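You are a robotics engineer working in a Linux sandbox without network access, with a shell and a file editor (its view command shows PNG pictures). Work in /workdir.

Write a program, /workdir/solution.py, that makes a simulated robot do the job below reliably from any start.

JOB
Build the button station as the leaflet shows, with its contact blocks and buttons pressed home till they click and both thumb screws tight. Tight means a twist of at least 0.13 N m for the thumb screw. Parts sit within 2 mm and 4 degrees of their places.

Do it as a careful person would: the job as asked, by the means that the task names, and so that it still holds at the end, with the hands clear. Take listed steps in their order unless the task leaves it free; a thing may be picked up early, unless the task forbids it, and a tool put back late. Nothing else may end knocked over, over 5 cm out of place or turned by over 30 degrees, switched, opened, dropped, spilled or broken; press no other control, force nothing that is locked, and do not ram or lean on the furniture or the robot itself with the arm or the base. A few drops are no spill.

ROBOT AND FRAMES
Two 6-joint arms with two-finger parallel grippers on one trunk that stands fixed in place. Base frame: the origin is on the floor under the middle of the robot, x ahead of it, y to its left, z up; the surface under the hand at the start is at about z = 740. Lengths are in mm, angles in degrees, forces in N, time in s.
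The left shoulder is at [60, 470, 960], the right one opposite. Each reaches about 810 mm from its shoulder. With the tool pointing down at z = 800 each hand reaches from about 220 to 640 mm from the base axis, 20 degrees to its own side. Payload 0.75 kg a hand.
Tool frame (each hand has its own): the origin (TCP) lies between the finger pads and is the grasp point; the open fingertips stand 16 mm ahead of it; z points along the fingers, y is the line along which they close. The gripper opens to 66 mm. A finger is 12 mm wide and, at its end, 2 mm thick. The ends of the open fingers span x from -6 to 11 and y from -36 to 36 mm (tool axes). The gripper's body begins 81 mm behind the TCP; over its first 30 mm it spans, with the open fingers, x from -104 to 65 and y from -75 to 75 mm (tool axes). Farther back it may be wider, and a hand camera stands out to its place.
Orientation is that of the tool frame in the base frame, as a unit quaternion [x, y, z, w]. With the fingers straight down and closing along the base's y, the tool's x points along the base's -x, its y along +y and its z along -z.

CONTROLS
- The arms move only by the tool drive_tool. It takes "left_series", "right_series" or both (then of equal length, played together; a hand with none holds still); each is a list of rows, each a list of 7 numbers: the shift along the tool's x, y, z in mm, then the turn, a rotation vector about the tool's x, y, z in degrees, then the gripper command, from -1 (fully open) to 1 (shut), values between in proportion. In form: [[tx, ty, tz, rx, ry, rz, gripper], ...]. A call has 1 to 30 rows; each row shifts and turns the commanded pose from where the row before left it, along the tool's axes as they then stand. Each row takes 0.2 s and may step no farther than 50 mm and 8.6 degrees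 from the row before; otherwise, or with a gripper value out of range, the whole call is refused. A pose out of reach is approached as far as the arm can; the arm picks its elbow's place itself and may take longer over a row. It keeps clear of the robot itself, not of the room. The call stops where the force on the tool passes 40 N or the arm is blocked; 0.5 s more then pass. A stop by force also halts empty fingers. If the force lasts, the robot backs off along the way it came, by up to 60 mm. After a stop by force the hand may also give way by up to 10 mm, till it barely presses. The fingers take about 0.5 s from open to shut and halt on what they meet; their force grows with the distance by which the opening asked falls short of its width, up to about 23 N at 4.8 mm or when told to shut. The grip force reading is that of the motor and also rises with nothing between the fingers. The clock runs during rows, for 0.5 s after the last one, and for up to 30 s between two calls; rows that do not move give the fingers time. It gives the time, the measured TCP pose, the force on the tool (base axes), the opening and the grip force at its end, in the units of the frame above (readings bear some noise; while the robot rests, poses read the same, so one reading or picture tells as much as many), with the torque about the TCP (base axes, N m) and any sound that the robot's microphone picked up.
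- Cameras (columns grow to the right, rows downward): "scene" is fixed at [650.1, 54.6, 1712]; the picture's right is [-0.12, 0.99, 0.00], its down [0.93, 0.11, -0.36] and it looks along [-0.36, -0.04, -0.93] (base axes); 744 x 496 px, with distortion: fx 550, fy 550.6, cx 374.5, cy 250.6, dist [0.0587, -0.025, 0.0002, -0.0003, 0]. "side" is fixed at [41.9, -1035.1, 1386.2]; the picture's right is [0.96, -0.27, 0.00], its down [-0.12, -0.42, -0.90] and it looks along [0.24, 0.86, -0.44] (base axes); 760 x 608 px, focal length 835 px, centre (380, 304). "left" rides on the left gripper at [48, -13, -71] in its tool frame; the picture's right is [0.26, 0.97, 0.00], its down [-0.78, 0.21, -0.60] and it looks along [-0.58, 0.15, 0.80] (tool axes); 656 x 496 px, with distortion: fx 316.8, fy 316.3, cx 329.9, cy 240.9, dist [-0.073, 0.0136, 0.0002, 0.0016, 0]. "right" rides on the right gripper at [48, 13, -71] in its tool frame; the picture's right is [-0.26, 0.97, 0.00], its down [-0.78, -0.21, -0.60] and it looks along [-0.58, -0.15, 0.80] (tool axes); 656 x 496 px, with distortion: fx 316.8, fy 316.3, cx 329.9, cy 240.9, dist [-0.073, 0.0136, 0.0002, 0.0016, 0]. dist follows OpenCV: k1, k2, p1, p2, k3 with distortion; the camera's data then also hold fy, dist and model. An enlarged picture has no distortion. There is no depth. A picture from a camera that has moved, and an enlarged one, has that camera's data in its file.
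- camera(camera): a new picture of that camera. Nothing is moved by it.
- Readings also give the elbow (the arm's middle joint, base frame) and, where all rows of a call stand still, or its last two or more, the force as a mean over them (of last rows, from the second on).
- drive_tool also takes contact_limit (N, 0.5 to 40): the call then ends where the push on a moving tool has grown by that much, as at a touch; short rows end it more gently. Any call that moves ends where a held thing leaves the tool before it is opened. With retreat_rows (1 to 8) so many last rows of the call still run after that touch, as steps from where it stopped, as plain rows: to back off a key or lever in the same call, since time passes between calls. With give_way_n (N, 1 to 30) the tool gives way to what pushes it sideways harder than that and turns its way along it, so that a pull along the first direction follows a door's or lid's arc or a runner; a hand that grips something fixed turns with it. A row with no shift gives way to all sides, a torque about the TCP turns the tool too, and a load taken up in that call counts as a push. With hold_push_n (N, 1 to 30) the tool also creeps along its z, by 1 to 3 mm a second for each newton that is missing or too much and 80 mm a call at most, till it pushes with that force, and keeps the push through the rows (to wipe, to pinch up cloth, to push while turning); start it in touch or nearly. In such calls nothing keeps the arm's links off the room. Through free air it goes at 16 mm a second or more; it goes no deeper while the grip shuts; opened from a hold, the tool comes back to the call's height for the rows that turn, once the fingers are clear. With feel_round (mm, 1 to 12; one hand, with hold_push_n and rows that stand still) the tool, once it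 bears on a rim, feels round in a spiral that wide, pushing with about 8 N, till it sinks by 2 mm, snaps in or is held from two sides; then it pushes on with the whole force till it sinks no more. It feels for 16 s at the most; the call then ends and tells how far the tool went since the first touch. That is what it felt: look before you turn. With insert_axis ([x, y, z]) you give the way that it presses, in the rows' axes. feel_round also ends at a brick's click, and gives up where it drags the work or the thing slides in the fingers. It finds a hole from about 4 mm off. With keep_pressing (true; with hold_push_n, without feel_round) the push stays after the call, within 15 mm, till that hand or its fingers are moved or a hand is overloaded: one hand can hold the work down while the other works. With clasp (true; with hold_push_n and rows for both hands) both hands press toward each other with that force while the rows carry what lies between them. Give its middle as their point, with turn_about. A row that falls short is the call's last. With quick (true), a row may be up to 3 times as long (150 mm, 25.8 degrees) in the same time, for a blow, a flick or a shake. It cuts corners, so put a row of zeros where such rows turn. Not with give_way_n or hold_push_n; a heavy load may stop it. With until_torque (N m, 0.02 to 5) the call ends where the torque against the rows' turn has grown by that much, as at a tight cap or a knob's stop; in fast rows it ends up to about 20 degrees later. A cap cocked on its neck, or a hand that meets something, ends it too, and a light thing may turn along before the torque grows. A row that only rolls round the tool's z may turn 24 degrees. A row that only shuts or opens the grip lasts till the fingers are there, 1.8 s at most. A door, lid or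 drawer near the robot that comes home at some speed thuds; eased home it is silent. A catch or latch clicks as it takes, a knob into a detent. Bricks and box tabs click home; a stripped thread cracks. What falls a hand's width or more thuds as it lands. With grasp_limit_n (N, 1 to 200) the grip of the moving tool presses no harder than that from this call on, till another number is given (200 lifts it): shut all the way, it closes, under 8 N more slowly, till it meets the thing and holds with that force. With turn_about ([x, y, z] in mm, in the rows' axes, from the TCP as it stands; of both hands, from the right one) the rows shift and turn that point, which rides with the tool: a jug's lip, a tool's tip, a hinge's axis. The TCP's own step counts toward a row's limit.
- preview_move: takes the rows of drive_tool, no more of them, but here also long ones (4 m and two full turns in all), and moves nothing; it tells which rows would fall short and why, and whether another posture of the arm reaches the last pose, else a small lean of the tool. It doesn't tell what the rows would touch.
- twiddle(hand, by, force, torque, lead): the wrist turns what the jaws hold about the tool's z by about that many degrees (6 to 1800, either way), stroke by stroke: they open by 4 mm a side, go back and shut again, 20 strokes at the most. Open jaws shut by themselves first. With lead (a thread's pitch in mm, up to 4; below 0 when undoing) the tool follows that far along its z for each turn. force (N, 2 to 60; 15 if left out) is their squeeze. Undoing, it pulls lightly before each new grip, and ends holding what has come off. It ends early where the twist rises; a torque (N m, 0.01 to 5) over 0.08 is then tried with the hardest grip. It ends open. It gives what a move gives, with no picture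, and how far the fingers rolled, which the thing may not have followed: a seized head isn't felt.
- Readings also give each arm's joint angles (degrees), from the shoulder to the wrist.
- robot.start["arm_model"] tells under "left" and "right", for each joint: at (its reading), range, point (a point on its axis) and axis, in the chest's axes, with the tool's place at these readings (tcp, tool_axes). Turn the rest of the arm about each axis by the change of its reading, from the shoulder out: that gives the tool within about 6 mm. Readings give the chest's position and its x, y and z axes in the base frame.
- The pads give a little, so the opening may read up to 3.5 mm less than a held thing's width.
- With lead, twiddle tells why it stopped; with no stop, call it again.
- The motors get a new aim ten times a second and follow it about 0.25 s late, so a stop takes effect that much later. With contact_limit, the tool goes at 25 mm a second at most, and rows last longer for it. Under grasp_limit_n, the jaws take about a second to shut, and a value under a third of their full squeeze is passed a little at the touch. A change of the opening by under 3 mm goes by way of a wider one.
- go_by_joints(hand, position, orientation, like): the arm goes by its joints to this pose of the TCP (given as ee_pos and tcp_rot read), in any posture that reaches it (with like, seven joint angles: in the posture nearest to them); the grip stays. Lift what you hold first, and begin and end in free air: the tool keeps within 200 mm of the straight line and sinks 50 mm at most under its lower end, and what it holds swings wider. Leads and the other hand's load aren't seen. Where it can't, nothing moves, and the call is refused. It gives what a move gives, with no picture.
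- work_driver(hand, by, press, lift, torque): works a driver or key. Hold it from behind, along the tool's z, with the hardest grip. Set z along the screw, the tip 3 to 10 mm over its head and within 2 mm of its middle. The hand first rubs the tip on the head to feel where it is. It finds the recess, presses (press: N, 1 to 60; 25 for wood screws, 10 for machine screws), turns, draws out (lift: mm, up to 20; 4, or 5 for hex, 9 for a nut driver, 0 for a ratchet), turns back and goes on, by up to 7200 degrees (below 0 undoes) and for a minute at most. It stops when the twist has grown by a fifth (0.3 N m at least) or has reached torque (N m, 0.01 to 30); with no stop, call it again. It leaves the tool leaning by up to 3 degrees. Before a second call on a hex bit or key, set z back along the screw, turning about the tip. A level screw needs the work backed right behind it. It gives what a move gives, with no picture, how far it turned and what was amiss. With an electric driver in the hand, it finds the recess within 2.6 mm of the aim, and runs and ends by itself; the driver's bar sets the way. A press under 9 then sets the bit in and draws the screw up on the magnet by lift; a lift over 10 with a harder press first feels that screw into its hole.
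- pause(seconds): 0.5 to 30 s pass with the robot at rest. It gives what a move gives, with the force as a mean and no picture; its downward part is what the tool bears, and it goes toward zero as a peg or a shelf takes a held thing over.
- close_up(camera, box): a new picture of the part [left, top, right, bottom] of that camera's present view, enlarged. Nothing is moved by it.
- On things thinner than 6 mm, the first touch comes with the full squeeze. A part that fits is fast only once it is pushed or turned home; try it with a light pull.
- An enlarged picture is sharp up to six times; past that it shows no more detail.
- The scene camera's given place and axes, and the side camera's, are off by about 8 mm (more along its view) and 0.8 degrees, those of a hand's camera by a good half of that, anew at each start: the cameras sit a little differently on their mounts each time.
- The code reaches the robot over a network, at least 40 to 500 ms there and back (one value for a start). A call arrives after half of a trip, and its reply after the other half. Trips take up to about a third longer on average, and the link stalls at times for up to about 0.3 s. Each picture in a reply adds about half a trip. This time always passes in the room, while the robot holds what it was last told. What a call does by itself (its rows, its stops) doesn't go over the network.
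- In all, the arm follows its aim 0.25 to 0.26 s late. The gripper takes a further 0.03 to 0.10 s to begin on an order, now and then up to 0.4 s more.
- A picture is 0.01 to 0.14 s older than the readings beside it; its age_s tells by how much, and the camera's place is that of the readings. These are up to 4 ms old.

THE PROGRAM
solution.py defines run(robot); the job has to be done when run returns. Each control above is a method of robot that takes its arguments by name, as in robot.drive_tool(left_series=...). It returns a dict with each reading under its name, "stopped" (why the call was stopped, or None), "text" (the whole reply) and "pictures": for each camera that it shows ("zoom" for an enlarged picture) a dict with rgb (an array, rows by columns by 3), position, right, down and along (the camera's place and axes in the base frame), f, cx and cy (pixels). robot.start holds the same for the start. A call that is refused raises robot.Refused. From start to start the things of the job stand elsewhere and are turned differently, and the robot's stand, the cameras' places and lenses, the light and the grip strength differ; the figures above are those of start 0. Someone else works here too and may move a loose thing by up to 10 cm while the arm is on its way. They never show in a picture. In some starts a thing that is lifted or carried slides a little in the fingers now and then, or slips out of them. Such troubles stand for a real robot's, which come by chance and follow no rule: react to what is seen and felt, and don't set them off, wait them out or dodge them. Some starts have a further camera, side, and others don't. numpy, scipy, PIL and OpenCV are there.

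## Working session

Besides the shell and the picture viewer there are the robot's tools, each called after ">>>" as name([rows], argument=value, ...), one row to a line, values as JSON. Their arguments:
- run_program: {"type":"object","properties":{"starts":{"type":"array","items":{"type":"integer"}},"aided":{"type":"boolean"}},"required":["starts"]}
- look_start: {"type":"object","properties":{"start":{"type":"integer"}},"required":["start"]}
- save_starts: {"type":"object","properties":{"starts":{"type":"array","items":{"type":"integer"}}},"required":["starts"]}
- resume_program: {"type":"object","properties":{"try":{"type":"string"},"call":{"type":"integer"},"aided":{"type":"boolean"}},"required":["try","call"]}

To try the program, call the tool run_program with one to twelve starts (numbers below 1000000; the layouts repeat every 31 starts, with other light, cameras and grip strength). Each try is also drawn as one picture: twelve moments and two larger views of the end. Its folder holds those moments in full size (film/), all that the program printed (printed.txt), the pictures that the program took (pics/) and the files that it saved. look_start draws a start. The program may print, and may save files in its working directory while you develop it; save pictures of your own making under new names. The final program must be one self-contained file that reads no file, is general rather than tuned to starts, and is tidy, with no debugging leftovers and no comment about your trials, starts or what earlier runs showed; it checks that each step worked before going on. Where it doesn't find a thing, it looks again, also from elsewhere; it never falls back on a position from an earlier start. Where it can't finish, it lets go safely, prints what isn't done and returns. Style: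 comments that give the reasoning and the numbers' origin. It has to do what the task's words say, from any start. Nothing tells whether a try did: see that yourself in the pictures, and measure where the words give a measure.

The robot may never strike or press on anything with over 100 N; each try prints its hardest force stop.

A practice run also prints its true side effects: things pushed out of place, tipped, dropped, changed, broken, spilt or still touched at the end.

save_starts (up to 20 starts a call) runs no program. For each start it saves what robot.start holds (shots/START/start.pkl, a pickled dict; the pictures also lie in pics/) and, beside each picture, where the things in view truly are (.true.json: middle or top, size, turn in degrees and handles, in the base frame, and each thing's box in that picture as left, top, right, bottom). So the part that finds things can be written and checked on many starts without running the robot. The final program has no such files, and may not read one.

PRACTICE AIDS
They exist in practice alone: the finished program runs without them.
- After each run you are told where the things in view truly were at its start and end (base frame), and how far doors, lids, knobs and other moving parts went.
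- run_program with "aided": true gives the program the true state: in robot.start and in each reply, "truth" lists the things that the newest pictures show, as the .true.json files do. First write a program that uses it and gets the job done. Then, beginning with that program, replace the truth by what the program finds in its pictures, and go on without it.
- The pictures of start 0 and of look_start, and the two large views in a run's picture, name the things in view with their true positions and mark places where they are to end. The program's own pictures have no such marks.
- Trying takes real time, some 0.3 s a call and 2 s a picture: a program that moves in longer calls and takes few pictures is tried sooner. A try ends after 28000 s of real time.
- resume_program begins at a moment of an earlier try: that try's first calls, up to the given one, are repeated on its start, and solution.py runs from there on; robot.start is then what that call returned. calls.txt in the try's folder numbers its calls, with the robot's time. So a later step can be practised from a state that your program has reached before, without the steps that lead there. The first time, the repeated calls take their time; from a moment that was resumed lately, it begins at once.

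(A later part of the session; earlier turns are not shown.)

```bash
cd /workdir; cat src/e_world.py; cat src/c_kit.py; cat dev/pl1.py; cat dev/kf2.py
```

```text
# ----------------------------------------------------------------------------------------------
# What is known of the room: where the board, the cameras and the hands truly are, and the parts
# ----------------------------------------------------------------------------------------------

class Part:
    def __init__(self, name, kind, colour):
        self.name, self.kind, self.colour = name, kind, colour
        self.meshes = kind.meshes[colour]
        self.pose = None        # where it lies loose, if that is known
        self.checked = False    # whether that pose comes from a close look
        self.sought = False     # whether it has been looked for everywhere, in vain
        self.seat = None        # its pose in the station's frame, once it is there
        self.presses = 0        # how often it has been pressed there with the fingertips
        self.clicked = self.done = False

    @property
    def centre(self):
        return apply(self.pose, self.kind.centre)


class World:
    """The arms' readings are off by a fixed angle at each joint, the cameras sit askew and the
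    board lies loose. All of that is one state x with covariance P, which every picture of the
    board narrows, as in a Kalman filter."""

    BOARD, BASE, SCENE = slice(0, 3), slice(3, 6), slice(6, 12)
    JOINTS = {"left": slice(12, 18), "right": slice(24, 30)}
    MOUNT = {"left": slice(18, 24), "right": slice(30, 36)}
    # Standard deviations at the start. The base has under a millimetre of play in its cleats.
    ARM_DOUBT = [1.0, 0.45, 0.45, 2.6, 1.5, 2.6, 3.5, 3.5, 6, 0.35, 0.35, 0.35]
    DOUBT = np.r_[15, 15, 1.5, 0.4, 0.4, 0.2, 6, 6, 6, 0.6, 0.6, 0.6, ARM_DOUBT, ARM_DOUBT]
    JITTER = np.array([0.25, 0.25, 0.25, 0.06, 0.06, 0.06])     # of a hand's camera, each picture

    DRIFT, REACH = 0.002, (14, 7, 4, 3)

    def __init__(self, robot):
        self.robot, self.gains = robot, {}
        self.gaps, self.postures = {}, {}       # each hand's opening and each arm's joint readings
        self.looked = {}        # the readings at each hand's last picture
        self.x, self.P = np.zeros(36), np.diag(self.DOUBT ** 2)
        self.leaflet = None
        self.table = np.zeros(2)    # where the board first lay, from which the table's edges are reckoned
        self.empty = []         # where a part seemed to lie, but a close look showed none
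        self.heard = ""         # the sounds during the present step
        self.blocks = [Part(f"{c} contact block", BLOCK, c) for c in SLOT_Y]
        self.cover = Part("cover", COVER, "cover")
        self.screws = [Part(f"{n} thumb screw", SCREW, "black") for n in ("first", "second")]
        self.buttons = [Part(f"{c} button", MUSHROOM if c == "red" else BUTTON, c) for c in SLOT_Y]
        self.parts = [*self.blocks, self.cover, *self.screws, *self.buttons]

    def board(self, x=None):
        v = (self.x if x is None else x)[self.BOARD]
        return pose(rot(Z * v[2]), [v[0], v[1], 0])

    def station(self, x=None):
        v = (self.x if x is None else x)[self.BASE]
        return self.board(x) @ pose(rot(Z * v[2]), STATION + [v[0], v[1], 0])

    def on_table(self, points, margin=0):
        x, y = np.moveaxis(points[..., :2] - self.table, -1, 0)
        return (x > TABLE_EDGE + margin) & (np.abs(y) < TABLE_SIDE - margin)

    def mount(self, side, x=None):
        return MOUNT[side] @ twist((self.x if x is None else x)[self.MOUNT[side]])

    def camera(self, picture, x):
        side = picture.camera
        if side == "scene":
            return nudge(picture.told, x[self.SCENE])
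        return forward(side, picture.q + x[self.JOINTS[side]]) @ self.mount(side, x)

    def fixed(self, x=None):
        """The board, the base and what is built into it, as (meshes, pose)."""
        S = self.station(x)
        return ([(BOARD, self.board(x)), (BASE, S)]
                + [(p.meshes, S @ p.seat) for p in self.parts if p.seat is not None])

    def loose(self, but=None):
        return ([(p.meshes, p.pose) for p in self.parts if p.pose is not None and p is not but]
                + [(LEAFLET, T) for T in [self.leaflet] if T is not None])

    def fingers(self, picture, x=None):
        """What shows of the robot, in the camera's frame; of a hand, first its two wedges."""
        if picture.camera == "scene":
            return [(meshes, inv(picture.pose) @ links(side, q + self.x[self.JOINTS[side]])[k])
                    for side, q in self.postures.items() for k, meshes in LIMBS.items()]
        T = inv(self.mount(picture.camera, x))
        return [(FINGERS[s][k], T @ shift(Y * s * picture.gap / 2)) for k in (0, 1) for s in (1, -1)]

    def backdrop(self, picture, things):
        C = inv(picture.pose)
        return self.fingers(picture) + [(meshes, C @ T) for meshes, T in things]

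    def shoot(self, camera, box=None):
        reply = (self.robot.camera(camera=camera) if box is None
                 else self.robot.close_up(camera=camera, box=[int(v) for v in box]))
        return self.develop(camera, reply["pictures"][camera if box is None else "zoom"])

    def develop(self, camera, data):
        picture = Picture(data, self.gains.get(camera))
        picture.camera = camera
        if camera in SIDE:
            picture.q = inverse(camera, picture.told @ inv(MOUNT[camera]))
            picture.gap = self.gaps[camera]
        picture.pose = self.camera(picture, self.x)
        return picture

    def balance(self, picture):
        """Take the camera's brightness and colour cast from the blue mat."""
        uv = picture.grid(9)
        _, paint, _ = picture.draw(self.backdrop(picture, self.fixed()), uv)
        seen = picture.at(uv, picture.raw)[paint == MATERIALS.index("mat")]
        seen = seen[(seen[:, 2] > 1.15 * seen[:, 0]) & (seen[:, 2] > 0.2)]
        if len(seen) > 60:
            self.gains[picture.camera] = np.median(seen, 0) / PAINT["mat"]
            picture.set_gain(self.gains[picture.camera])

    def loosen(self, part, doubt):
        self.P[part, part] += np.diag(np.square(doubt))

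    def learn(self, picture, search=False, fingers=False, held=None):
        """Fit the state to the edges of the fixed things, or of the fingers.

        Gives the share of those edges that were found, and 0 if the fit is not to be believed.
        """
        jitter = self.JITTER * (0.1 if picture.camera == "scene" else 1)
        if picture.camera in SIDE and not fingers:
            # The joints' errors change with posture and load.
            moved = norm(picture.q - self.looked.get(picture.camera, picture.q))
            self.loosen(self.JOINTS[picture.camera], np.full(6, 0.03 + self.DRIFT * min(moved, 150)))
            self.looked[picture.camera] = picture.q
        L = np.linalg.cholesky(self.P)
        others = self.loose()

        def place(z):
            x = self.x + L @ z[:36]
            C = inv(self.camera(picture, x) @ twist(z[36:] * jitter))
            own = self.fingers(picture, x) + ([held] if held else [])
            room = [(meshes, C @ T) for meshes, T in self.fixed(x) + others]
            return [own + room if fingers else room + own]

        fit = Fit([picture], place, 42, 2 if fingers else len(self.fixed()), spacing=8)
        (fit.search() if search else fit).refine((12, 8, 5, 3) if search else self.REACH)
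        good = fit.support > 0.3 and fit.count > (130 if search and not fingers else 15) and fit.x @ fit.x < 40
        self.last_fit = fit
        if good:
            self.x = self.x + L @ fit.x[:36]
            self.P = L @ inv(fit.information)[:36, :36] @ L.T + 1e-8 * np.eye(36)
            picture.pose = self.camera(picture, self.x) @ twist(fit.x[36:] * jitter)
        return fit.support * good

    def find_fingers(self, picture):
        """A camera is off most along its view, and a fit from too far off catches one finger only."""
        x, P, tries = self.x, self.P, []
        for along in (0, 7, -7, 14, -14):
            self.x, self.P = x + along * np.eye(36)[self.MOUNT[picture.camera]][2], P
            tries.append((self.learn(picture, search=True, fingers=True), self.x, self.P))
        support, *best = max(tries, key=lambda t: t[0])
        self.x, self.P = best if support > 0.45 else (x, P)
        return support > 0.45

    def find_board(self, picture):
        """The mat is the one large blue patch on the grey table."""
        step = 5
        x, y = np.meshgrid(np.arange(190, 800, step), np.arange(-700, 700, step))
        uv = picture.pixel(np.stack([x, y, 0 * x + BOARD_Z], -1))
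        seen, inside = picture.at(uv, picture.raw) + 0.03, picture.contains(uv)
        blue = np.log(seen[..., 2] / seen[..., 0])
        blue = np.clip(blue - np.percentile(blue[inside], 35), 0, 0.25) - 0.125
        share = cv2.blur(blue * inside, tuple((2 * BOARD_HALF / step).astype(int).tolist()),
                         borderType=cv2.BORDER_CONSTANT)
        self.x[self.BOARD] = x.flat[share.argmax()], y.flat[share.argmax()], 0
        self.loosen(self.BOARD, self.DOUBT[self.BOARD])
        self.balance(picture)
        return self.learn(picture, search=True)

    def find_leaflet(self, picture):
        """Slide and turn the leaflet behind the board till its red dots fall on red."""
        red = np.maximum(picture.rgb[..., 0] - picture.rgb[..., 1:].max(-1) - 0.08, 0)
        scale = picture.f / (picture.pose[2, 3] - TABLE_Z)
        best = np.r_[self.x[0] + 205, self.x[1], 0]
        for reach, blur in (([45, 180, 14], 7), ([8, 9, 2.5], 3)):
            tries = best + reach * np.stack(np.meshgrid(
                *(np.linspace(-1, 1, n) for n in (15, 55, 15))), -1).reshape(225, 55, 3)
            a = np.radians(tries[..., 2])
            soft = cv2.GaussianBlur(red, (0, 0), blur * scale)
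            score = sum(np.sqrt(picture.at(picture.pixel(np.stack(
                [tries[..., 0] + u * np.cos(a) - v * np.sin(a), tries[..., 1] + u * np.sin(a) + v * np.cos(a),
                 0 * a + TABLE_Z + w], -1)), soft)) for u, v, w in LEAFLET_DOTS)
            best = tries.reshape(-1, 3)[score.argmax()]
        self.leaflet = pose(rot(Z * best[2]), [best[0], best[1], TABLE_Z])


# ----------------------------------------------------------------------------------------------
# The kit and the hand. Sizes were measured on enlarged pictures.
# ----------------------------------------------------------------------------------------------

# The board's frame has the base frame's axes and lies on the floor under the middle of the board.
TABLE_Z, BOARD_Z = 740.0, 748.6
BOARD_HALF = np.array([140.0, 320.0])
# The table's near edge, and how far to either side of the board's middle it is free for work.
TABLE_EDGE, TABLE_SIDE = -210.0, 550.0
POSTS = [np.array([100.0, y, BOARD_Z]) for y in (-170.0, 170.0)]
STATION = np.array([-60.0, 0.0, BOARD_Z])

# The station's frame lies in the middle of the base's underside, with y toward the cable gland.
# The leaflet's order from the gland on is white, green, blue, and red in the yellow ring.
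SLOT_Y = {"red": -63.0, "blue": -21.0, "green": 21.0, "white": 63.0}
SCREW_Y = (-101.0, 101.0)
FLOOR, POCKET_TOP, LEDGE, RIM, COVER_TOP = 3.0, 9.7, 16.0, 22.0, 52.0
STEM = 14.0     # how far a button goes into the cover

BOARD = [slab([(*BOARD_HALF, 0, TABLE_Z, "wood"), (*BOARD_HALF, 0, 748.1, "wood"),
               (134.2, 314.2, 0, 748.1, "mat"), (134.2, 314.2, 0, BOARD_Z, "mat"),
               (0, 0, 0, BOARD_Z, "mat")])]
BOARD += [lathe([(16, 0, "wood"), (16, 3, "wood"), (9, 3, "wood"), (9, 46, "wood"),
                 (3.5, 46, "hole"), (0, 46, "hole")], post) for post in POSTS]
BOARD += [box(hx, hy, 0, 6.9, "wood", STATION + [sx * x, sy * y, 0])
          for hx, hy, x, y in ((4.9, 18.3, 34.8, 108.5), (7.8, 4.9, 22.1, 121.9))
          for sx in (1, -1) for sy in (1, -1)]

BASE = [slab([(29, 116, 5, 0, "rim"), (29, 116, 5, LEDGE, "rim"), (25.5, 112.5, 3, LEDGE, "rim"),
              (25.5, 112.5, 3, RIM, "rim"), (22.4, 109.4, 2, RIM, "inside"),
              (22.4, 109.4, 2, FLOOR, "inside"), (0, 0, 0, FLOOR, "inside")], n=4),
        lathe([(7.5, 0, "black"), (7.5, 13, "black"), (4, 18, "black"), (0, 18, "black")],
              [0, 116, 9], 12, rot(-90 * X))]
BASE += [slab([(20.4, 12.4, 0, FLOOR, "inside"), (20.4, 12.4, 0, POCKET_TOP, "inside"),
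               (17.1, 9.1, 0, POCKET_TOP, "inside"), (17.1, 9.1, 0, FLOOR, "inside")], y * Y)
         for y in SLOT_Y.values()]
BASE += [lathe([(6.9, FLOOR, "brass"), (6.9, 21.6, "brass"), (0, 21.6, "brass")], y * Y)
         for y in SCREW_Y]

# The leaflet's frame lies in the middle of its foot; it leans back by 30 degrees. The four
# largest red dots printed on it serve to find it.
LEAFLET = [Mesh([[[153 * s, y, 265 * s] for s in np.linspace(0, 1, 28)] + [[196, y, 0]]
                 for y in (-210, 210)], ["paper"])]
LEAFLET_DOTS = np.array([[34, -165, 60], [51, -9, 90], [43, 129, 75], [103, 29, 181]])


def block_meshes(colour):
    return [slab([(0, 0, 0, 0, "black"), (17, 8.9, 0, 0, "black"), (17, 8.9, 0, 11.7, colour),
                  (17, 8.9, 0, 27.5, colour), (0, 0, 0, 27.5, colour)]),
            box(3.9, 2.9, 27.5, 30.5, colour),
            *(lathe([(3.07, 28.1, "steel"), (0, 28.1, "steel")], x * X, 12) for x in (-11.1, 11.1))]


def button_meshes(colour):
    return [lathe([(0, 0, "black"), (9.8, 0, "black"), (10.8, 1.5, "black"), (10.8, 14, "steel"),
                   (14.4, 14, "steel"), (14.4, 23, "steel"), (11.7, 23, colour),
                   (11.7, 28.2, colour), (9.7, 28.7, colour), (0, 29, colour)])]


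def mushroom_meshes(colour):
    return [lathe([(0, 0, "black"), (9.7, 0, "black"), (10.7, 1.5, "black"), (10.7, 14, "black"),
                   (14.3, 14, "black"), (14.3, 22, colour), (17.8, 22, colour), (17.8, 31.9, colour),
                   (12, 35.2, colour), (0, 37, colour)])]


def screw_meshes(colour):
    return [lathe([(0, 0, "steel"), (1.4, 0, "steel"), (2.2, 1, "steel"), (2.2, 42, "steel")], n=8),
            lathe([(0, 42, colour), (5.8, 42, colour), (5.8, 46, colour), (9.75, 46, colour),
                   (9.75, 57.8, colour), (0, 57.8, colour)], n=16)]


def cover_meshes(colour):
    def disc(radius, y, paint, z=35.7):
        return lathe([(radius, z, paint), (0, z, paint)], y * Y)
    return ([slab([(29, 116, 5, 0.6, colour), (29, 116, 5, 34.1, colour),
                   (27.5, 114.5, 3.5, 35.6, colour), (0, 0, 0, 35.6, colour)], n=4),
             disc(20.45, SLOT_Y["red"], "yellow", 35.65)]
            + [disc(10.9, y, "hole") for y in SLOT_Y.values()] + [disc(2.75, y, "hole") for y in SCREW_Y])


class Kind:
    """A sort of part. Its frame lies in the middle of its underside, as it sits in the station.

    centre: the point by which it is looked for.
    rests: how it can lie, as (rotation vector, the yaw after which it looks the same again).
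    spins: the turns about its own z that leave it as it is.
    """

    def __init__(self, make, colours, centre, rests, spins):
        self.meshes = {colour: make(colour) for colour in colours}
        self.shape = self.meshes[colours[0]]
        self.points = np.vstack([m.points for m in self.shape])
        self.centre, self.rests = np.array(centre, float), rests
        self.radius = norm(self.points - self.centre, axis=1).max()
        self.spins = np.array([turn(Z * a) for a in spins])
        self.round = len(spins) > 2

    def resting(self, R, xy, z):
        """The pose with this rotation that has its centre over xy and its lowest point at z."""
        return pose(R, [*(xy - (R @ self.centre)[:2]), z - (self.points @ R[2]).min()])

    def likest(self, T, other):
        """Of the poses that look the same as T, the one turned least from another."""
        if self.round:
            return pose(align(other[:3, 2], T[:3, 2]) @ other[:3, :3], T[:3, 3])
        return max(T @ self.spins, key=lambda S: S[:3, 0] @ other[:3, 0])


EVERY_WAY = range(0, 360, 15)
BLOCK = Kind(block_meshes, list(SLOT_Y), 15 * Z,
             [(0 * X, 180), (90 * X, 360), (90 * Y, 360), (180 * X, 180)], (0, 180))
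BUTTON = Kind(button_meshes, ["blue", "green", "white"], 18 * Z,
              [(0 * Y, 1), (74 * Y, 360), (180 * Y, 1)], EVERY_WAY)
MUSHROOM = Kind(mushroom_meshes, ["red"], 22 * Z, [(0 * Y, 1), (71 * Y, 360), (163 * Y, 360)], EVERY_WAY)
SCREW = Kind(screw_meshes, ["black"], 52 * Z, [(90 * Y, 360), (80 * Y, 360), (180 * Y, 1)], EVERY_WAY)
COVER = Kind(cover_meshes, ["cover"], [0, SLOT_Y["red"], 35], [(0 * X, 360)], (0,))


def finger_meshes(sign):
    """A finger's wedge, and the part behind it. Its tip touches the plane y = 0."""
    def loft(*sections):
        rings = [np.array([(x1, y0, z), (x1, y1, z), (x0, y1, z), (x0, y0, z)])[::sign] * [1, sign, 1]
                 for z, x0, x1, y0, y1 in sections]
        return [Mesh(rings + [np.tile(rings[-1].mean(0), (4, 1))], ["finger"] * len(rings))]
    return (loft((-35, -20, 18.3, 5.1, 24.5), (16, -1.8, 8.2, 0, 1.8)),
            loft((-80, -34, 30, 6, 33), (-54, -34, 34, 6, 33), (-40, -22.5, 20.5, 5.2, 27.5),
                 (-33.5, -20.2, 18.7, 4.6, 24.5)))


FINGERS = {sign: finger_meshes(sign) for sign in (1, -1)}
# Generous boxes round upper arm, forearm and hand, by the number of the joint that carries them.
LIMBS = {1: [box(75, 60, 0, 350, "finger", 25 * X)], 2: [box(60, 60, 0, 350, "finger")],
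         5: [box(105, 90, -210, 25, "finger", -20 * X)]}
# Where each hand's camera is said to sit, in its tool frame.
MOUNT = {side: pose(Rotation.from_matrix([[-0.2567 * s, -0.7753, -0.5771], [0.9665, -0.206 * s, -0.1531 * s],
                                          [0, -0.597, 0.8022]]).as_matrix(), [47.9, 12.75 * s, -71.4])
         for side, s in SIDE.items()}
exec(open('/workdir/dev/det1.py').read().split("if __name__")[0])
TR=pickle.load(open('/workdir/dev/truth.pkl','rb'))
LF=pickle.load(open('/workdir/dev/leaflets.pkl','rb'))
def world_of(k,rng):
    w=World(None); tr=TR[k]; B=[t for t in tr if 'board' in t['name']][0]['centre']; w.x[:2]=B[:2]; w.table=np.array(B[:2])
    w.leaflet=w.board()@LF[k if k!=28 else 0]; sc=list(w.screws)
    for t in tr:
        kc=truth_kind(t)
        if not kc: continue
        kind,col=kc; p=sc.pop() if kind is SCREW else [p for p in w.parts if p.kind is kind and p.colour==col][0]
        if kind is COVER: R=rot(Z*(t['yaw']+90))
        elif kind is BLOCK and t['tilt']>60: R=rot(Z*t['yaw'])@rot(90*X)
        elif kind is BLOCK:
            loc=np.array(t['centre'][:2])-B[:2]; i=(BOARD_HALF-abs(loc)).argmin(); R=rot(np.cross(Z,np.eye(3)[i]*np.sign(loc[i]))*t['tilt'])@rot(Z*(t['yaw']+90))
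        else: R=rot(Z*(t['yaw']-90))@rot(Y*t['tilt'])
        mid=(kind.points.min(0)+kind.points.max(0))/2
        xy=np.array(t['centre'][:2])+(R@(kind.centre-mid))[:2]
        p.pose=kind.resting(R,xy,round(t['foot_top_z'][0])-.4 if kind is not SCREW or t['tilt']>100 else t['centre'][2]-9.75 if abs(t['tilt']-90)<1 else ground(w.fixed(),xy))
    return w
def seat_of(w,p):
    return shift([0,SLOT_Y[p.colour],FLOOR]) if p.kind is BLOCK else shift(LEDGE*Z) if p.kind is COVER else shift([0,SCREW_Y[w.screws.index(p)],24]) if p.kind is SCREW else shift([0,SLOT_Y[p.colour],38])
if __name__=='__main__':
  class Fake:
    start={f'{s}_{k}':v for s in SIDE for k,v in (('joint angles',[0.]*7),('finger_gap',66),('torque',[0,0,0]))}
  for k in map(int,sys.argv[1:]):
    job=Job(Fake()); w=world_of(k,None); w.robot=Fake(); job.world=w; job.failed={p:[] for p in w.parts}; job.arms={s:Arm(w,s) for s in SIDE}; out=[]; t0=time.time()
    for parts in (w.blocks,[w.cover],w.screws,w.buttons):
        for i in range(20):
            todo=[p for p in parts if not p.done]
            if not todo: break
            p=job.choose(todo); seat=job.seat(p)
            m=Planner(w,p).next_move(w.station()@seat,(),None if p in todo else job.keep_free)
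            if m is None: out.append('FAIL '+p.name); p.done=True; p.pose=None; continue
            s=m.side[0].upper() if not m.final else m.side[0]
            if p not in todo: s='['+p.name+']'+s
            if not job.arms[m.side].overlook(p,m.take): s+='(noview)'
            p.pose=m.goal
            if m.total>30 or m.final: s+=f'{m.total:.0f}'
            if m.final: p.pose=None; p.done=True; p.seat=seat if p.kind is not SCREW else seat@shift(-10*Z)
            out.append(s)
        out.append('|')
    print(k,' '.join(out),round(time.time()-t0),flush=True)
# usage: kf2.py runs...: for the last aim picture of each screw try, the estimate's error, the holes in view and the outcome
exec(open('/workdir/dev/sv.py').read().split("if __name__")[0])
H=np.array([[0,y,COVER_TOP] for y in (*SLOT_Y.values(),*SCREW_Y)])
for run in sys.argv[1:]:
    L=load(run); lines=open(f'/workdir/runs/{run}/log.txt').read().splitlines(); num=lambda l:int(l[1:l.index(']')]); out=[]
    for i,l in enumerate(lines):
        if '] stand ' not in l or not any('] aim' in m for m in lines[i-3:i]): continue
        n=num(l); job,arm=at_call(run,n); w=job.world; pic=w.develop(arm.side,job.robot.data); T=arm.tool@inv(arm.hold); S=w.station()
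        tr=L[n]['r']['truth']; st=[t for t in tr if t['name']=='station cover']
        if not st: continue
        corr=pose(rot(Z*(st[0]['yaw']+90)),[*st[0]['centre'][:2],748.6])@inv(S); v=versus(w,SCREW,'black',T,tr,corr)
        pic.pose=shift(10*Z)@pic.pose
        seen=int(pic.contains(pic.pixel(apply(S,H)),0).sum()); pitch=angle(arm.tool[:3,2],-Z)*np.sign((pic.pose[2,3]-arm.tool[2,3])-45)
        out.append(f"{seen}h p{pitch:.0f} hd{heading(arm.tool[:,2])*np.sign(apply(inv(S),T[:3,3])[1]):.0f} e{norm(v[0][:2]):.1f}{' MISS' if any('missed' in m for m in lines[i:i+4]) else ''}")
    print(run[-3:],' | '.join(out))
```

```bash
cd /workdir; cat src/a_geom.py; sed -n 295,326p src/i_job.py; cat dev/ed.py
```

```text
from contextlib import suppress

import cv2
import numpy as np
from scipy.ndimage import maximum_filter1d
from scipy.optimize import linear_sum_assignment
from scipy.spatial import ConvexHull, KDTree
from scipy.spatial.transform import Rotation

# ----------------------------------------------------------------------------------------------
# Poses (4 x 4 matrices, mm) and the arms' kinematics (degrees)
# ----------------------------------------------------------------------------------------------

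X, Y, Z = np.eye(3)
inv = np.linalg.inv
norm = np.linalg.norm


def unit(v):
    return v / (norm(v, axis=-1, keepdims=True) + 1e-12)


def pose(R=None, p=(0, 0, 0)):
    T = np.eye(4)
    if R is not None:
        T[:3, :3] = R
    T[:3, 3] = p
    return T


def rot(v):
    """Rotation matrix of a rotation vector in degrees."""
    return cv2.Rodrigues(np.radians(np.asarray(v, float)))[0]


def rotvec(R):
    return Rotation.from_matrix(R[:3, :3]).as_rotvec(degrees=True)


def turn(v):
    return pose(rot(v))


def shift(p):
    return pose(None, p)


def twist(v):
    """Pose of six numbers: a shift, then a rotation vector."""
    return pose(rot(v[3:6]), v[:3])


def untwist(T):
    return np.r_[T[:3, 3], rotvec(T)]


def apply(T, points):
    return np.asarray(points, float) @ T[:3, :3].T + T[:3, 3]


def apply_all(poses, points):
    return points @ np.swapaxes(poses[:, :3, :3], 1, 2) + poses[:, None, :3, 3]


def angle(a, b):
    return float(np.degrees(np.arccos(np.clip(unit(a) @ unit(b), -1, 1))))


def heading(v):
    return float(np.degrees(np.arctan2(v[1], v[0])))


def align(a, b):
    """The least rotation that takes direction a to direction b."""
    axis = np.cross(a, b)
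    if norm(axis) < 1e-9:
        axis = np.cross(a, X if abs(a[0]) < 0.9 else Y)
    return rot(unit(axis) * angle(a, b))


def frame(y, z, p):
    return pose(np.column_stack([np.cross(y, z), y, z]), p)


def nudge(T, v):
    """T shifted by v[:3] and turned about its own origin by v[3:], both in the outer axes."""
    return pose(rot(v[3:6]) @ T[:3, :3], T[:3, 3] + v[:3])


# Link lengths and joint ranges are those of robot.start["arm_model"], turned back to zero angles.
# The left arm counts its three roll joints the other way round.
SIDE = {"left": -1, "right": 1}
ELBOW_OFFSET, UPPER_ARM, FOREARM, HAND_LENGTH = 59.55, 300.0, 300.0, 199.74
Q_LOW = np.array([-175, -104, 2, -175, -105, -175.0])
Q_HIGH = np.array([175, 70, 178, 175, 126, 175.0])


def shoulder(side):
    return np.array([60.0, -470.0 * SIDE[side], 960.0])


def links(side, q):
    """The frames after each of the six joints; the last one stands at the TCP."""
    s = SIDE[side]
    steps = ((Z * s, shoulder(side)), (Y, 0 * X), (Y, [ELBOW_OFFSET, 0, UPPER_ARM]),
             (Z * s, FOREARM * Z), (Y, 0 * X), (Z * s, HAND_LENGTH * Z))
    T, frames = np.eye(4), []
    for (axis, origin), value in zip(steps, q):
        T = T @ pose(rot(axis * value), origin)
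        frames.append(T)
    return frames


def forward(side, q):
    return links(side, q)[-1]


def inverse(side, T):
    """Joint angles for one tool pose or many, elbow up and wrist bent down; NaN out of reach."""
    s = SIDE[side]
    x, y, z = np.moveaxis(T[..., :3, 3] - HAND_LENGTH * T[..., :3, 2] - shoulder(side), -1, 0)
    upper, bend = np.hypot(ELBOW_OFFSET, UPPER_ARM), np.arctan2(ELBOW_OFFSET, UPPER_ARM)
    c = (x * x + y * y + z * z - upper ** 2 - FOREARM ** 2) / (2 * upper * FOREARM)
    e = np.arccos(np.where(np.abs(c) <= 1, c, np.nan))
    swing = np.arctan2(y, x)
    lift = (np.arctan2(np.hypot(x, y), z) - bend
            - np.arctan2(FOREARM * np.sin(e), upper + FOREARM * np.cos(e)))
    (cs, cp), (ss, sp) = np.cos([swing, lift + e + bend]), np.sin([swing, lift + e + bend])
    # The tool's axes as seen from the forearm give the wrist's three angles.
    u, v, w = (np.einsum("i...,...ij->j...", np.array(axis), T[..., :3, :3])
               for axis in ((cs * cp, ss * cp, -sp), (-ss, cs, 0 * cs), (cs * sp, ss * sp, cp)))
    return np.degrees(np.stack([s * swing, lift, e + bend, s * np.arctan2(v[2], u[2]),
                                np.arccos(np.clip(w[2], -1, 1)), s * np.arctan2(w[1], -w[0])], -1))
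        drop = apply(lying, part.kind.points)[:, 2].min() - apply(goal, part.kind.points)[:, 2].min()
        tool = error @ shift(-min(drop, 3) * Z) @ goal @ planned
        arm.bear([(shift(8 * Z) @ tool, 0 * Z), (tool, -2 * Z)], PADS)
        part.pose = shift(-drop * Z) @ lying
        self.release(arm)

    def enter(self, arm, seat):
        """Put the held part into its place in the station.

        The fits are within tenths of a millimetre, finer than the arm can aim; and as it gives
        way sideways at 0.1 N/mm, it cannot slide a part round in search of a hole either. So the
        part is tipped till one corner dips in anywhere, pushed to that corner's walls and righted.
        """
        world, part = self.world, arm.part
        corner, tilt, back, depth, press = ENTRY[part.kind]
        # Tipped toward the shoulder, the hand has less far to reach.
        signs = np.sign(apply(inv(world.station() @ seat), shoulder(arm.side)))[:2]
        corner, tilt, back = (np.r_[signs * v, 0] for v in (corner, tilt, back))

        def at(height, held_back, tipped):
            return (world.station() @ seat @ shift(corner - held_back * back + height * Z)
                    @ turn(tipped * np.cross(Z, tilt)) @ shift(-corner))

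        # It is lined up just above the base's rim, or the cover.
        hover = max(depth, RIM - seat[2, 3]) + 7
        arm.travel(at(hover + 14, 1, 1) @ arm.hold)
        error = self.aim(arm, lambda: at(hover, 1, 1), corner, 0.9)
        push = (world.station() @ seat)[:3, :3] @ np.sign(back)
        # The first step is held for a while, as the shoulder is slower than the wrist.
        steps = 3 * [(at(depth - 1.6, 1, 1), -3 * Z)] + [
            (at(depth - 2.5, 0, 1), 2 * push - 3 * Z), (at(depth - 3, 0, 1), 2.5 * push - 3 * Z),
            (at(depth - 4.5, 0, 0), 1.5 * push - 5 * Z), (at(0, 0, 0), -6 * Z), (at(0, 0, 0), -press * Z)]
class E:
    def __init__(s,p): s.p='/workdir/'+p; s.s=open(s.p).read()
    def rep(s,a,b):
        assert s.s.count(a)==1,(s.s.count(a),a); s.s=s.s.replace(a,b); open(s.p,'w').write(s.s); return s
    def between(s,a,b,new):
        i=s.s.index(a); j=s.s.index(b,i) if b else len(s.s); s.s=s.s[:i]+new+s.s[j:]; open(s.p,'w').write(s.s); return s
```

```bash
cd /workdir; cat src/h_arm.py
```

```text
# ----------------------------------------------------------------------------------------------
# Moving an arm. All poses here are true ones; the readings' offsets are taken off on the way out.
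# ----------------------------------------------------------------------------------------------

class Trouble(Exception):
    """A step did not go as it should."""


# A fit or a search for a pose that has no solution counts as such a step, too.
SETBACKS = (Trouble, ValueError)


class Arm:
    """Each soft joint rests SAG below its aim and trails it by DRAG, in the way it last moved
    (its lean). Rows are steps from the robot's last command, so that is tracked as `aim`."""

    SAG = np.array([0, 1.2, 0.45, 0, 0, 0])
    DRAG = np.array([0.12, 0.62, 0.38, 0.15, 0.15, 0.13])
    # N mm for each degree that a joint is held back from its aim, measured against a fixed stop.
    STIFFNESS = np.array([750, 4600, 4000, 180, 650, 180.0])
    ROLL_FRICTION = 0.7     # degrees by which the last joint may trail with nothing to turn

    def __init__(self, world, side):
        self.world, self.side, self.robot = world, side, world.robot
        self.opening, self.lean, self.aim = OPEN, np.zeros(6), None
        # What it carries, the tool's pose in that part's frame, and the opening as it was taken.
        self.part, self.hold, self.held_gap = None, None, 0.0
        self.parked = False
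        self.note(self.robot.start)

    def note(self, reply):
        self.q = self.world.postures[self.side] = np.delete(reply[f"{self.side}_joint angles"], 2)
        self.gap = self.world.gaps[self.side] = reply[f"{self.side}_finger_gap"]
        self.torque = np.array(reply[f"{self.side}_torque"])
        return reply

    @property
    def offsets(self):
        return self.world.x[World.JOINTS[self.side]]

    @property
    def tool(self):
        return forward(self.side, self.q + self.offsets)

    def joints(self, T):
        return inverse(self.side, T) - self.offsets

    def demand(self, q):
        if not np.isfinite(q).all():
            raise Trouble(f"the {self.side} arm cannot reach where it has to go")

    def aimed(self):
        """The joints' aims. After a stop they can only be guessed from where the joints rest."""
        if self.aim is None:
            self.aim = forward(self.side, self.q - self.SAG + self.DRAG * self.lean)
        return inverse(self.side, self.aim)

    def within_reach(self, T):
        """Raised, a stretched arm may fall short; it then draws in a little."""
        for _ in range(100):
            if inverse(self.side, T)[2] > 15:
                break
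            T = shift(3 * unit((shoulder(self.side) - apply(T, -HAND_LENGTH * Z)) * [1, 1, 0])) @ T
        return T

    def upright(self, R, point):
        """The pose rolled like R with the fingers' ends at a point; a stretched arm has to lean."""
        T = pose(align(R[:, 2], -Z) @ R, point)
        lean = unit(np.cross(Z, shoulder(self.side) - point))
        poses = [nudge(T, np.r_[0, 0, 0, a * lean]) @ shift(-FINGER_END * Z) for a in range(15)]
        return next((S for S in poses if self.joints(S)[2] > 36), poses[-1])

    def jump(self, q):
        """Go by joints, through free air. That also sets the command to a known pose."""
        lean, aim = np.where(np.abs(q - self.q) > 2, np.sign(q - self.q), 0), forward(self.side, q - self.SAG)
        try:
            reply = self.note(self.robot.go_by_joints(
                hand=self.side, position=aim[:3, 3].tolist(), like=np.insert(q, 2, 0).tolist(),
                orientation=Rotation.from_matrix(aim[:3, :3]).as_quat().tolist()))
        except self.robot.Refused:
            return False
        self.lean, self.aim = lean, None if reply["stopped"] else aim
        return not reply["stopped"]

    def send(self, rows):
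        """Drive the tool; gives the reason if the robot stopped short."""
        grip = 1 - 2 * self.opening / OPEN
        rows = [[*map(float, row), grip] for row in rows]
        self.parked = False
        try:
            reply = self.note(self.robot.drive_tool(**{f"{self.side}_series": rows}))
        except self.robot.Refused as refusal:
            self.aim = None
            raise Trouble(f"a move of the {self.side} arm was refused: {refusal}") from None
        self.world.heard += str(reply.get("heard") or "")
        if reply["stopped"] or "out of reach" in reply["text"]:
            self.aim = None
        if self.part and self.gap < min(self.held_gap / 2, 3):
            lost, self.part = self.part, None
            raise Trouble(f"the {lost.name} has left the jaws")
        return reply["stopped"]

    def steer(self, aims, step):
        """Move the joints' aims through these angles, straight from each to the next, step mm a row."""
        self.demand(aims)
        rows = []
        for aim in aims:
            goal = forward(self.side, aim)
            whole = untwist(inv(self.aim) @ goal)
            n = int(max(norm(whole[:3]) / step, norm(whole[3:]) / min(8.2, step / 2))) + 1
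            stations = [self.aim @ twist(whole * k / n) for k in range(n + 1)]
            rows += [untwist(inv(a) @ b) for a, b in zip(stations, stations[1:])]
            self.aim = goal
        for k in range(0, len(rows), 30):
            stopped = self.send(rows[k:k + 30])
            if stopped:
                return stopped

    def follow(self, path, step=42, pushes=None):
        """Go through these joint readings; gives the reason if the robot stopped short.

        pushes: by how much more the joints are to aim at each of them, to bear on something.
        """
        aim, last, aims = self.aimed(), self.q, []
        for q, push in zip(path, np.zeros_like(path) if pushes is None else pushes):
            lean = np.where(np.abs(q - last) > 0.02, np.sign(q - last), self.lean)
            # The shoulder's friction is worth 5 N, which a hand that bears down must not lose.
            if pushes is not None and (q - last)[1] > -0.4:
                lean[1] = 1
            slack = self.DRAG * (lean - self.lean)
            # The slack of joints that turn back is taken up first, so that all start together.
            if np.abs(slack[1:3]).max() > 0.3 and pushes is None:
                aims.append(aim + slack)
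            aim, self.lean, last = aim + slack + q - last, lean, q
            aims.append(aim + push)
        return self.steer(aims, step)

    def rise(self, height):
        """Move straight up."""
        path = [self.within_reach(shift(z * Z) @ self.tool) for z in np.linspace(0, height, 4)[1:]]
        return self.follow(self.joints(np.array(path)), 16)

    def roll(self, by):
        """Turn the last joint alone; gives the twist (N m) that it then has beyond its friction."""
        self.aimed()
        n = int(abs(by) / 24) + 1
        self.aim = self.aim @ turn(by * Z)
        if self.send([[0, 0, 0, 0, 0, by / n]] * n):
            raise Trouble(f"the {self.side} hand was stopped as it turned")
        self.lean[5] = np.sign(by) * SIDE[self.side]
        return (self.lean[5] * (self.aimed() - self.q)[5] - self.ROLL_FRICTION) * self.STIFFNESS[5] / 1000

    def rates(self, q, point):
        """How a point of the tool moves and turns for a degree of each joint."""
        here, *near = (forward(self.side, q + self.offsets + d) @ shift(point)
                       for d in np.vstack([0 * q, 0.01 * np.eye(6)]))
        return np.column_stack([np.r_[T[:3, 3] - here[:3, 3], rotvec(T @ inv(here))] for T in near]) * 100

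    def toward(self, goal, point, q):
        """The readings, near q, that put a point of the tool where it is with the tool at goal.

        Waist and elbow stick and slip by several millimetres, so they stay as they are wherever
        the wrist can make up for it by leaning a degree or so.
        """
        wanted = self.joints(goal)
        self.demand(wanted)
        J = self.rates(wanted, point) * np.array([[10], [10], [10], [1], [1], [1.5]])
        for moving in ([1, 3, 4, 5], [0, 1, 3, 4, 5]):
            off = q - wanted
            off[moving] -= np.linalg.lstsq(J[:, moving], J @ off, rcond=None)[0]
            if norm(J @ off) < 1.7:
                return wanted + off
        return wanted

    def creep(self, goal, point=PADS):
        """A short, exact move."""
        return self.follow([self.toward(goal, point, self.q)], 8)

    def run_up(self, q, point):
        """A resting joint stays put till its aim is 0.6 degrees off, and then leaps. After a longer
        way it stops where it should, so it first backs off, to the side that lifts the point."""
        shoulder_too = 0 != q[1] - self.q[1] < 0.8
        back = 1.3 * np.sign(self.rates(q, point)[2] + 0.3) * [0, shoulder_too, 0, 1, 1, 1]
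        return self.follow([q + back, q], 8)

    def bear(self, steps, point):
        """Go through (tool pose, force) pairs, from free air. The arm is a spring, so the force is
        had by aiming beyond the pose; a hand that meets nothing goes that much too far."""
        path, pushes = [self.q], []
        for T, force in steps:
            path.append(self.toward(T, point, path[-1]))
            pushes.append(self.rates(path[-1], point)[:3].T @ force * np.degrees(1) / self.STIFFNESS)
        return self.follow(path[1:], 8, pushes)

    def relax(self):
        """Aim each joint where it is, so that nothing springs when the jaws open."""
        self.lean = np.zeros(6)
        if self.aim is not None:
            self.steer([self.q - self.SAG], 20)

    def travel(self, goal):
        """Go to a pose by the joints' shortest way, raised over whatever lies between."""
        terrain, start, end = Terrain(self.world, self.part), self.q + self.offsets, inverse(self.side, goal)
        self.demand(end)
        fine = np.linspace(start, end, 60)
        poses = np.array([forward(self.side, q) for q in fine])
        load = [apply(inv(self.hold), self.part.kind.points)] if self.part else []
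        need = np.maximum(16 - terrain.headroom(poses, max(self.gap, self.opening), load), 0)
        lift = np.minimum(np.maximum.accumulate(need), np.maximum.accumulate(need[::-1])[::-1])
        # As few stations as rows are needed, each as high as its neighbourhood asks.
        rows = sum(max(norm(d[:3]) / 40, norm(d[3:]) / 7.6) for d in map(untwist, inv(poses[:-1]) @ poses[1:]))
        n = int(rows) + 1
        lift = maximum_filter1d(lift, 2 * (30 // n) + 1, mode="nearest")
        path = []
        for s in np.linspace(0, 1, n + 1):
            T = forward(self.side, start + s * (end - start))
            T[2, 3] += np.interp(s, np.linspace(0, 1, 60), lift)
            path.append(self.within_reach(T))
        path = path[int(lift[0] == 0):] + [goal] * int(lift[-1] > 0)
        stopped = self.follow(self.joints(np.array(path)))
        if stopped:
            raise Trouble(f"the {self.side} arm was stopped on its way: {stopped}")

    def grip(self, opening):
        self.opening = min(opening, OPEN)
        self.send([np.zeros(6)])

    def park(self):
        """High up beside the table's near corner, where it hides nothing from the scene camera."""
        if not self.parked:
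            s = SIDE[self.side]
            goal = pose(rot(-20 * s * Z) @ rot(180 * Y), [260, -560 * s, 1080])
            if self.tool[2, 3] < 990 or not self.jump(self.joints(goal)):
                self.travel(goal)
            self.parked = True

    def look(self):
        """A picture from this hand, which also tells better than the readings where the hand is."""
        world = self.world
        held = self.part and (self.part.meshes, inv(self.hold @ world.mount(self.side)))
        # A picture is a little older than its readings, and the arm may still have been swinging.
        for _ in range(2):
            picture = world.shoot(self.side)
            self.q = picture.q
            picture.placed = world.learn(picture, held=held)
            if picture.placed:
                break
        else:
            # Either the board hardly shows, or it has been pushed.
            doubt = world.P.copy()
            world.loosen(World.BOARD, [4, 4, 0.7])
            picture.placed = world.learn(picture, search=True, held=held)
            world.P = world.P if picture.placed else doubt
        picture.tool = picture.pose @ inv(world.mount(self.side))
        return picture

    def viewpoints(self, point, distance):
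        """Free poses from which this hand's camera has a point in the middle of its picture."""
        poses = np.array([turn(Z * yaw) @ turn(Y * (180 + pitch))
                          for yaw in range(0, 360, 20) for pitch in (-25, 0, 25)])
        poses[:, :3, 3] = point - (poses @ MOUNT[self.side] @ shift(distance * Z))[:, :3, 3]
        free = Terrain(self.world, self.part).headroom(poses, OPEN) > 25
        return poses[free & (strain(self.joints(poses)) < 2)]

    def overlook(self, part, take):
        """Up to three free poses from which to look at a part, the one most like the grasp first.

        The part is to show a little above the picture's middle, clear of the fingers.
        """
        middle = apply(part.pose, (part.kind.points.min(0) + part.kind.points.max(0)) / 2)
        sight = MOUNT[self.side] @ turn(17 * X)
        leans = [pose(align(take[:3, 2], unit(take[:3, 2] - k * Z)) @ take[:3, :3]) for k in (0, 2)]
        rolls = [turn(Z * yaw) @ leans[1] for yaw in (40, -40, 80, -80, 180)]
        rolls += [turn(Z * yaw) @ turn(Y * (180 + pitch)) for yaw in range(0, 360, 30) for pitch in (35, -35)]
        terrain, found = Terrain(self.world), []
        for R in leans + rolls:
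            poses = np.array([shift(middle) @ R @ shift(-apply(sight, distance * Z))
                              for distance in (150, 175, 200, 230)])
            found += list(poses[(terrain.headroom(poses, OPEN) > 4) & (strain(self.joints(poses)) < 5)][:1])

        def way(T):
            return middle - (T @ sight)[:3, 3]

        def effort(T):
            # From above, a white button hardly stands out from the table; a slant shows its stem.
            return norm(self.joints(T) - self.joints(views[-1])) + 200 * (angle(way(T), -Z) < 35)

        views = found[:1]
        while found and len(views) < 3:
            found = [T for T in found if angle(way(T), way(views[-1])) > 25]
            views += sorted(found, key=effort)[:1]
        return views
```

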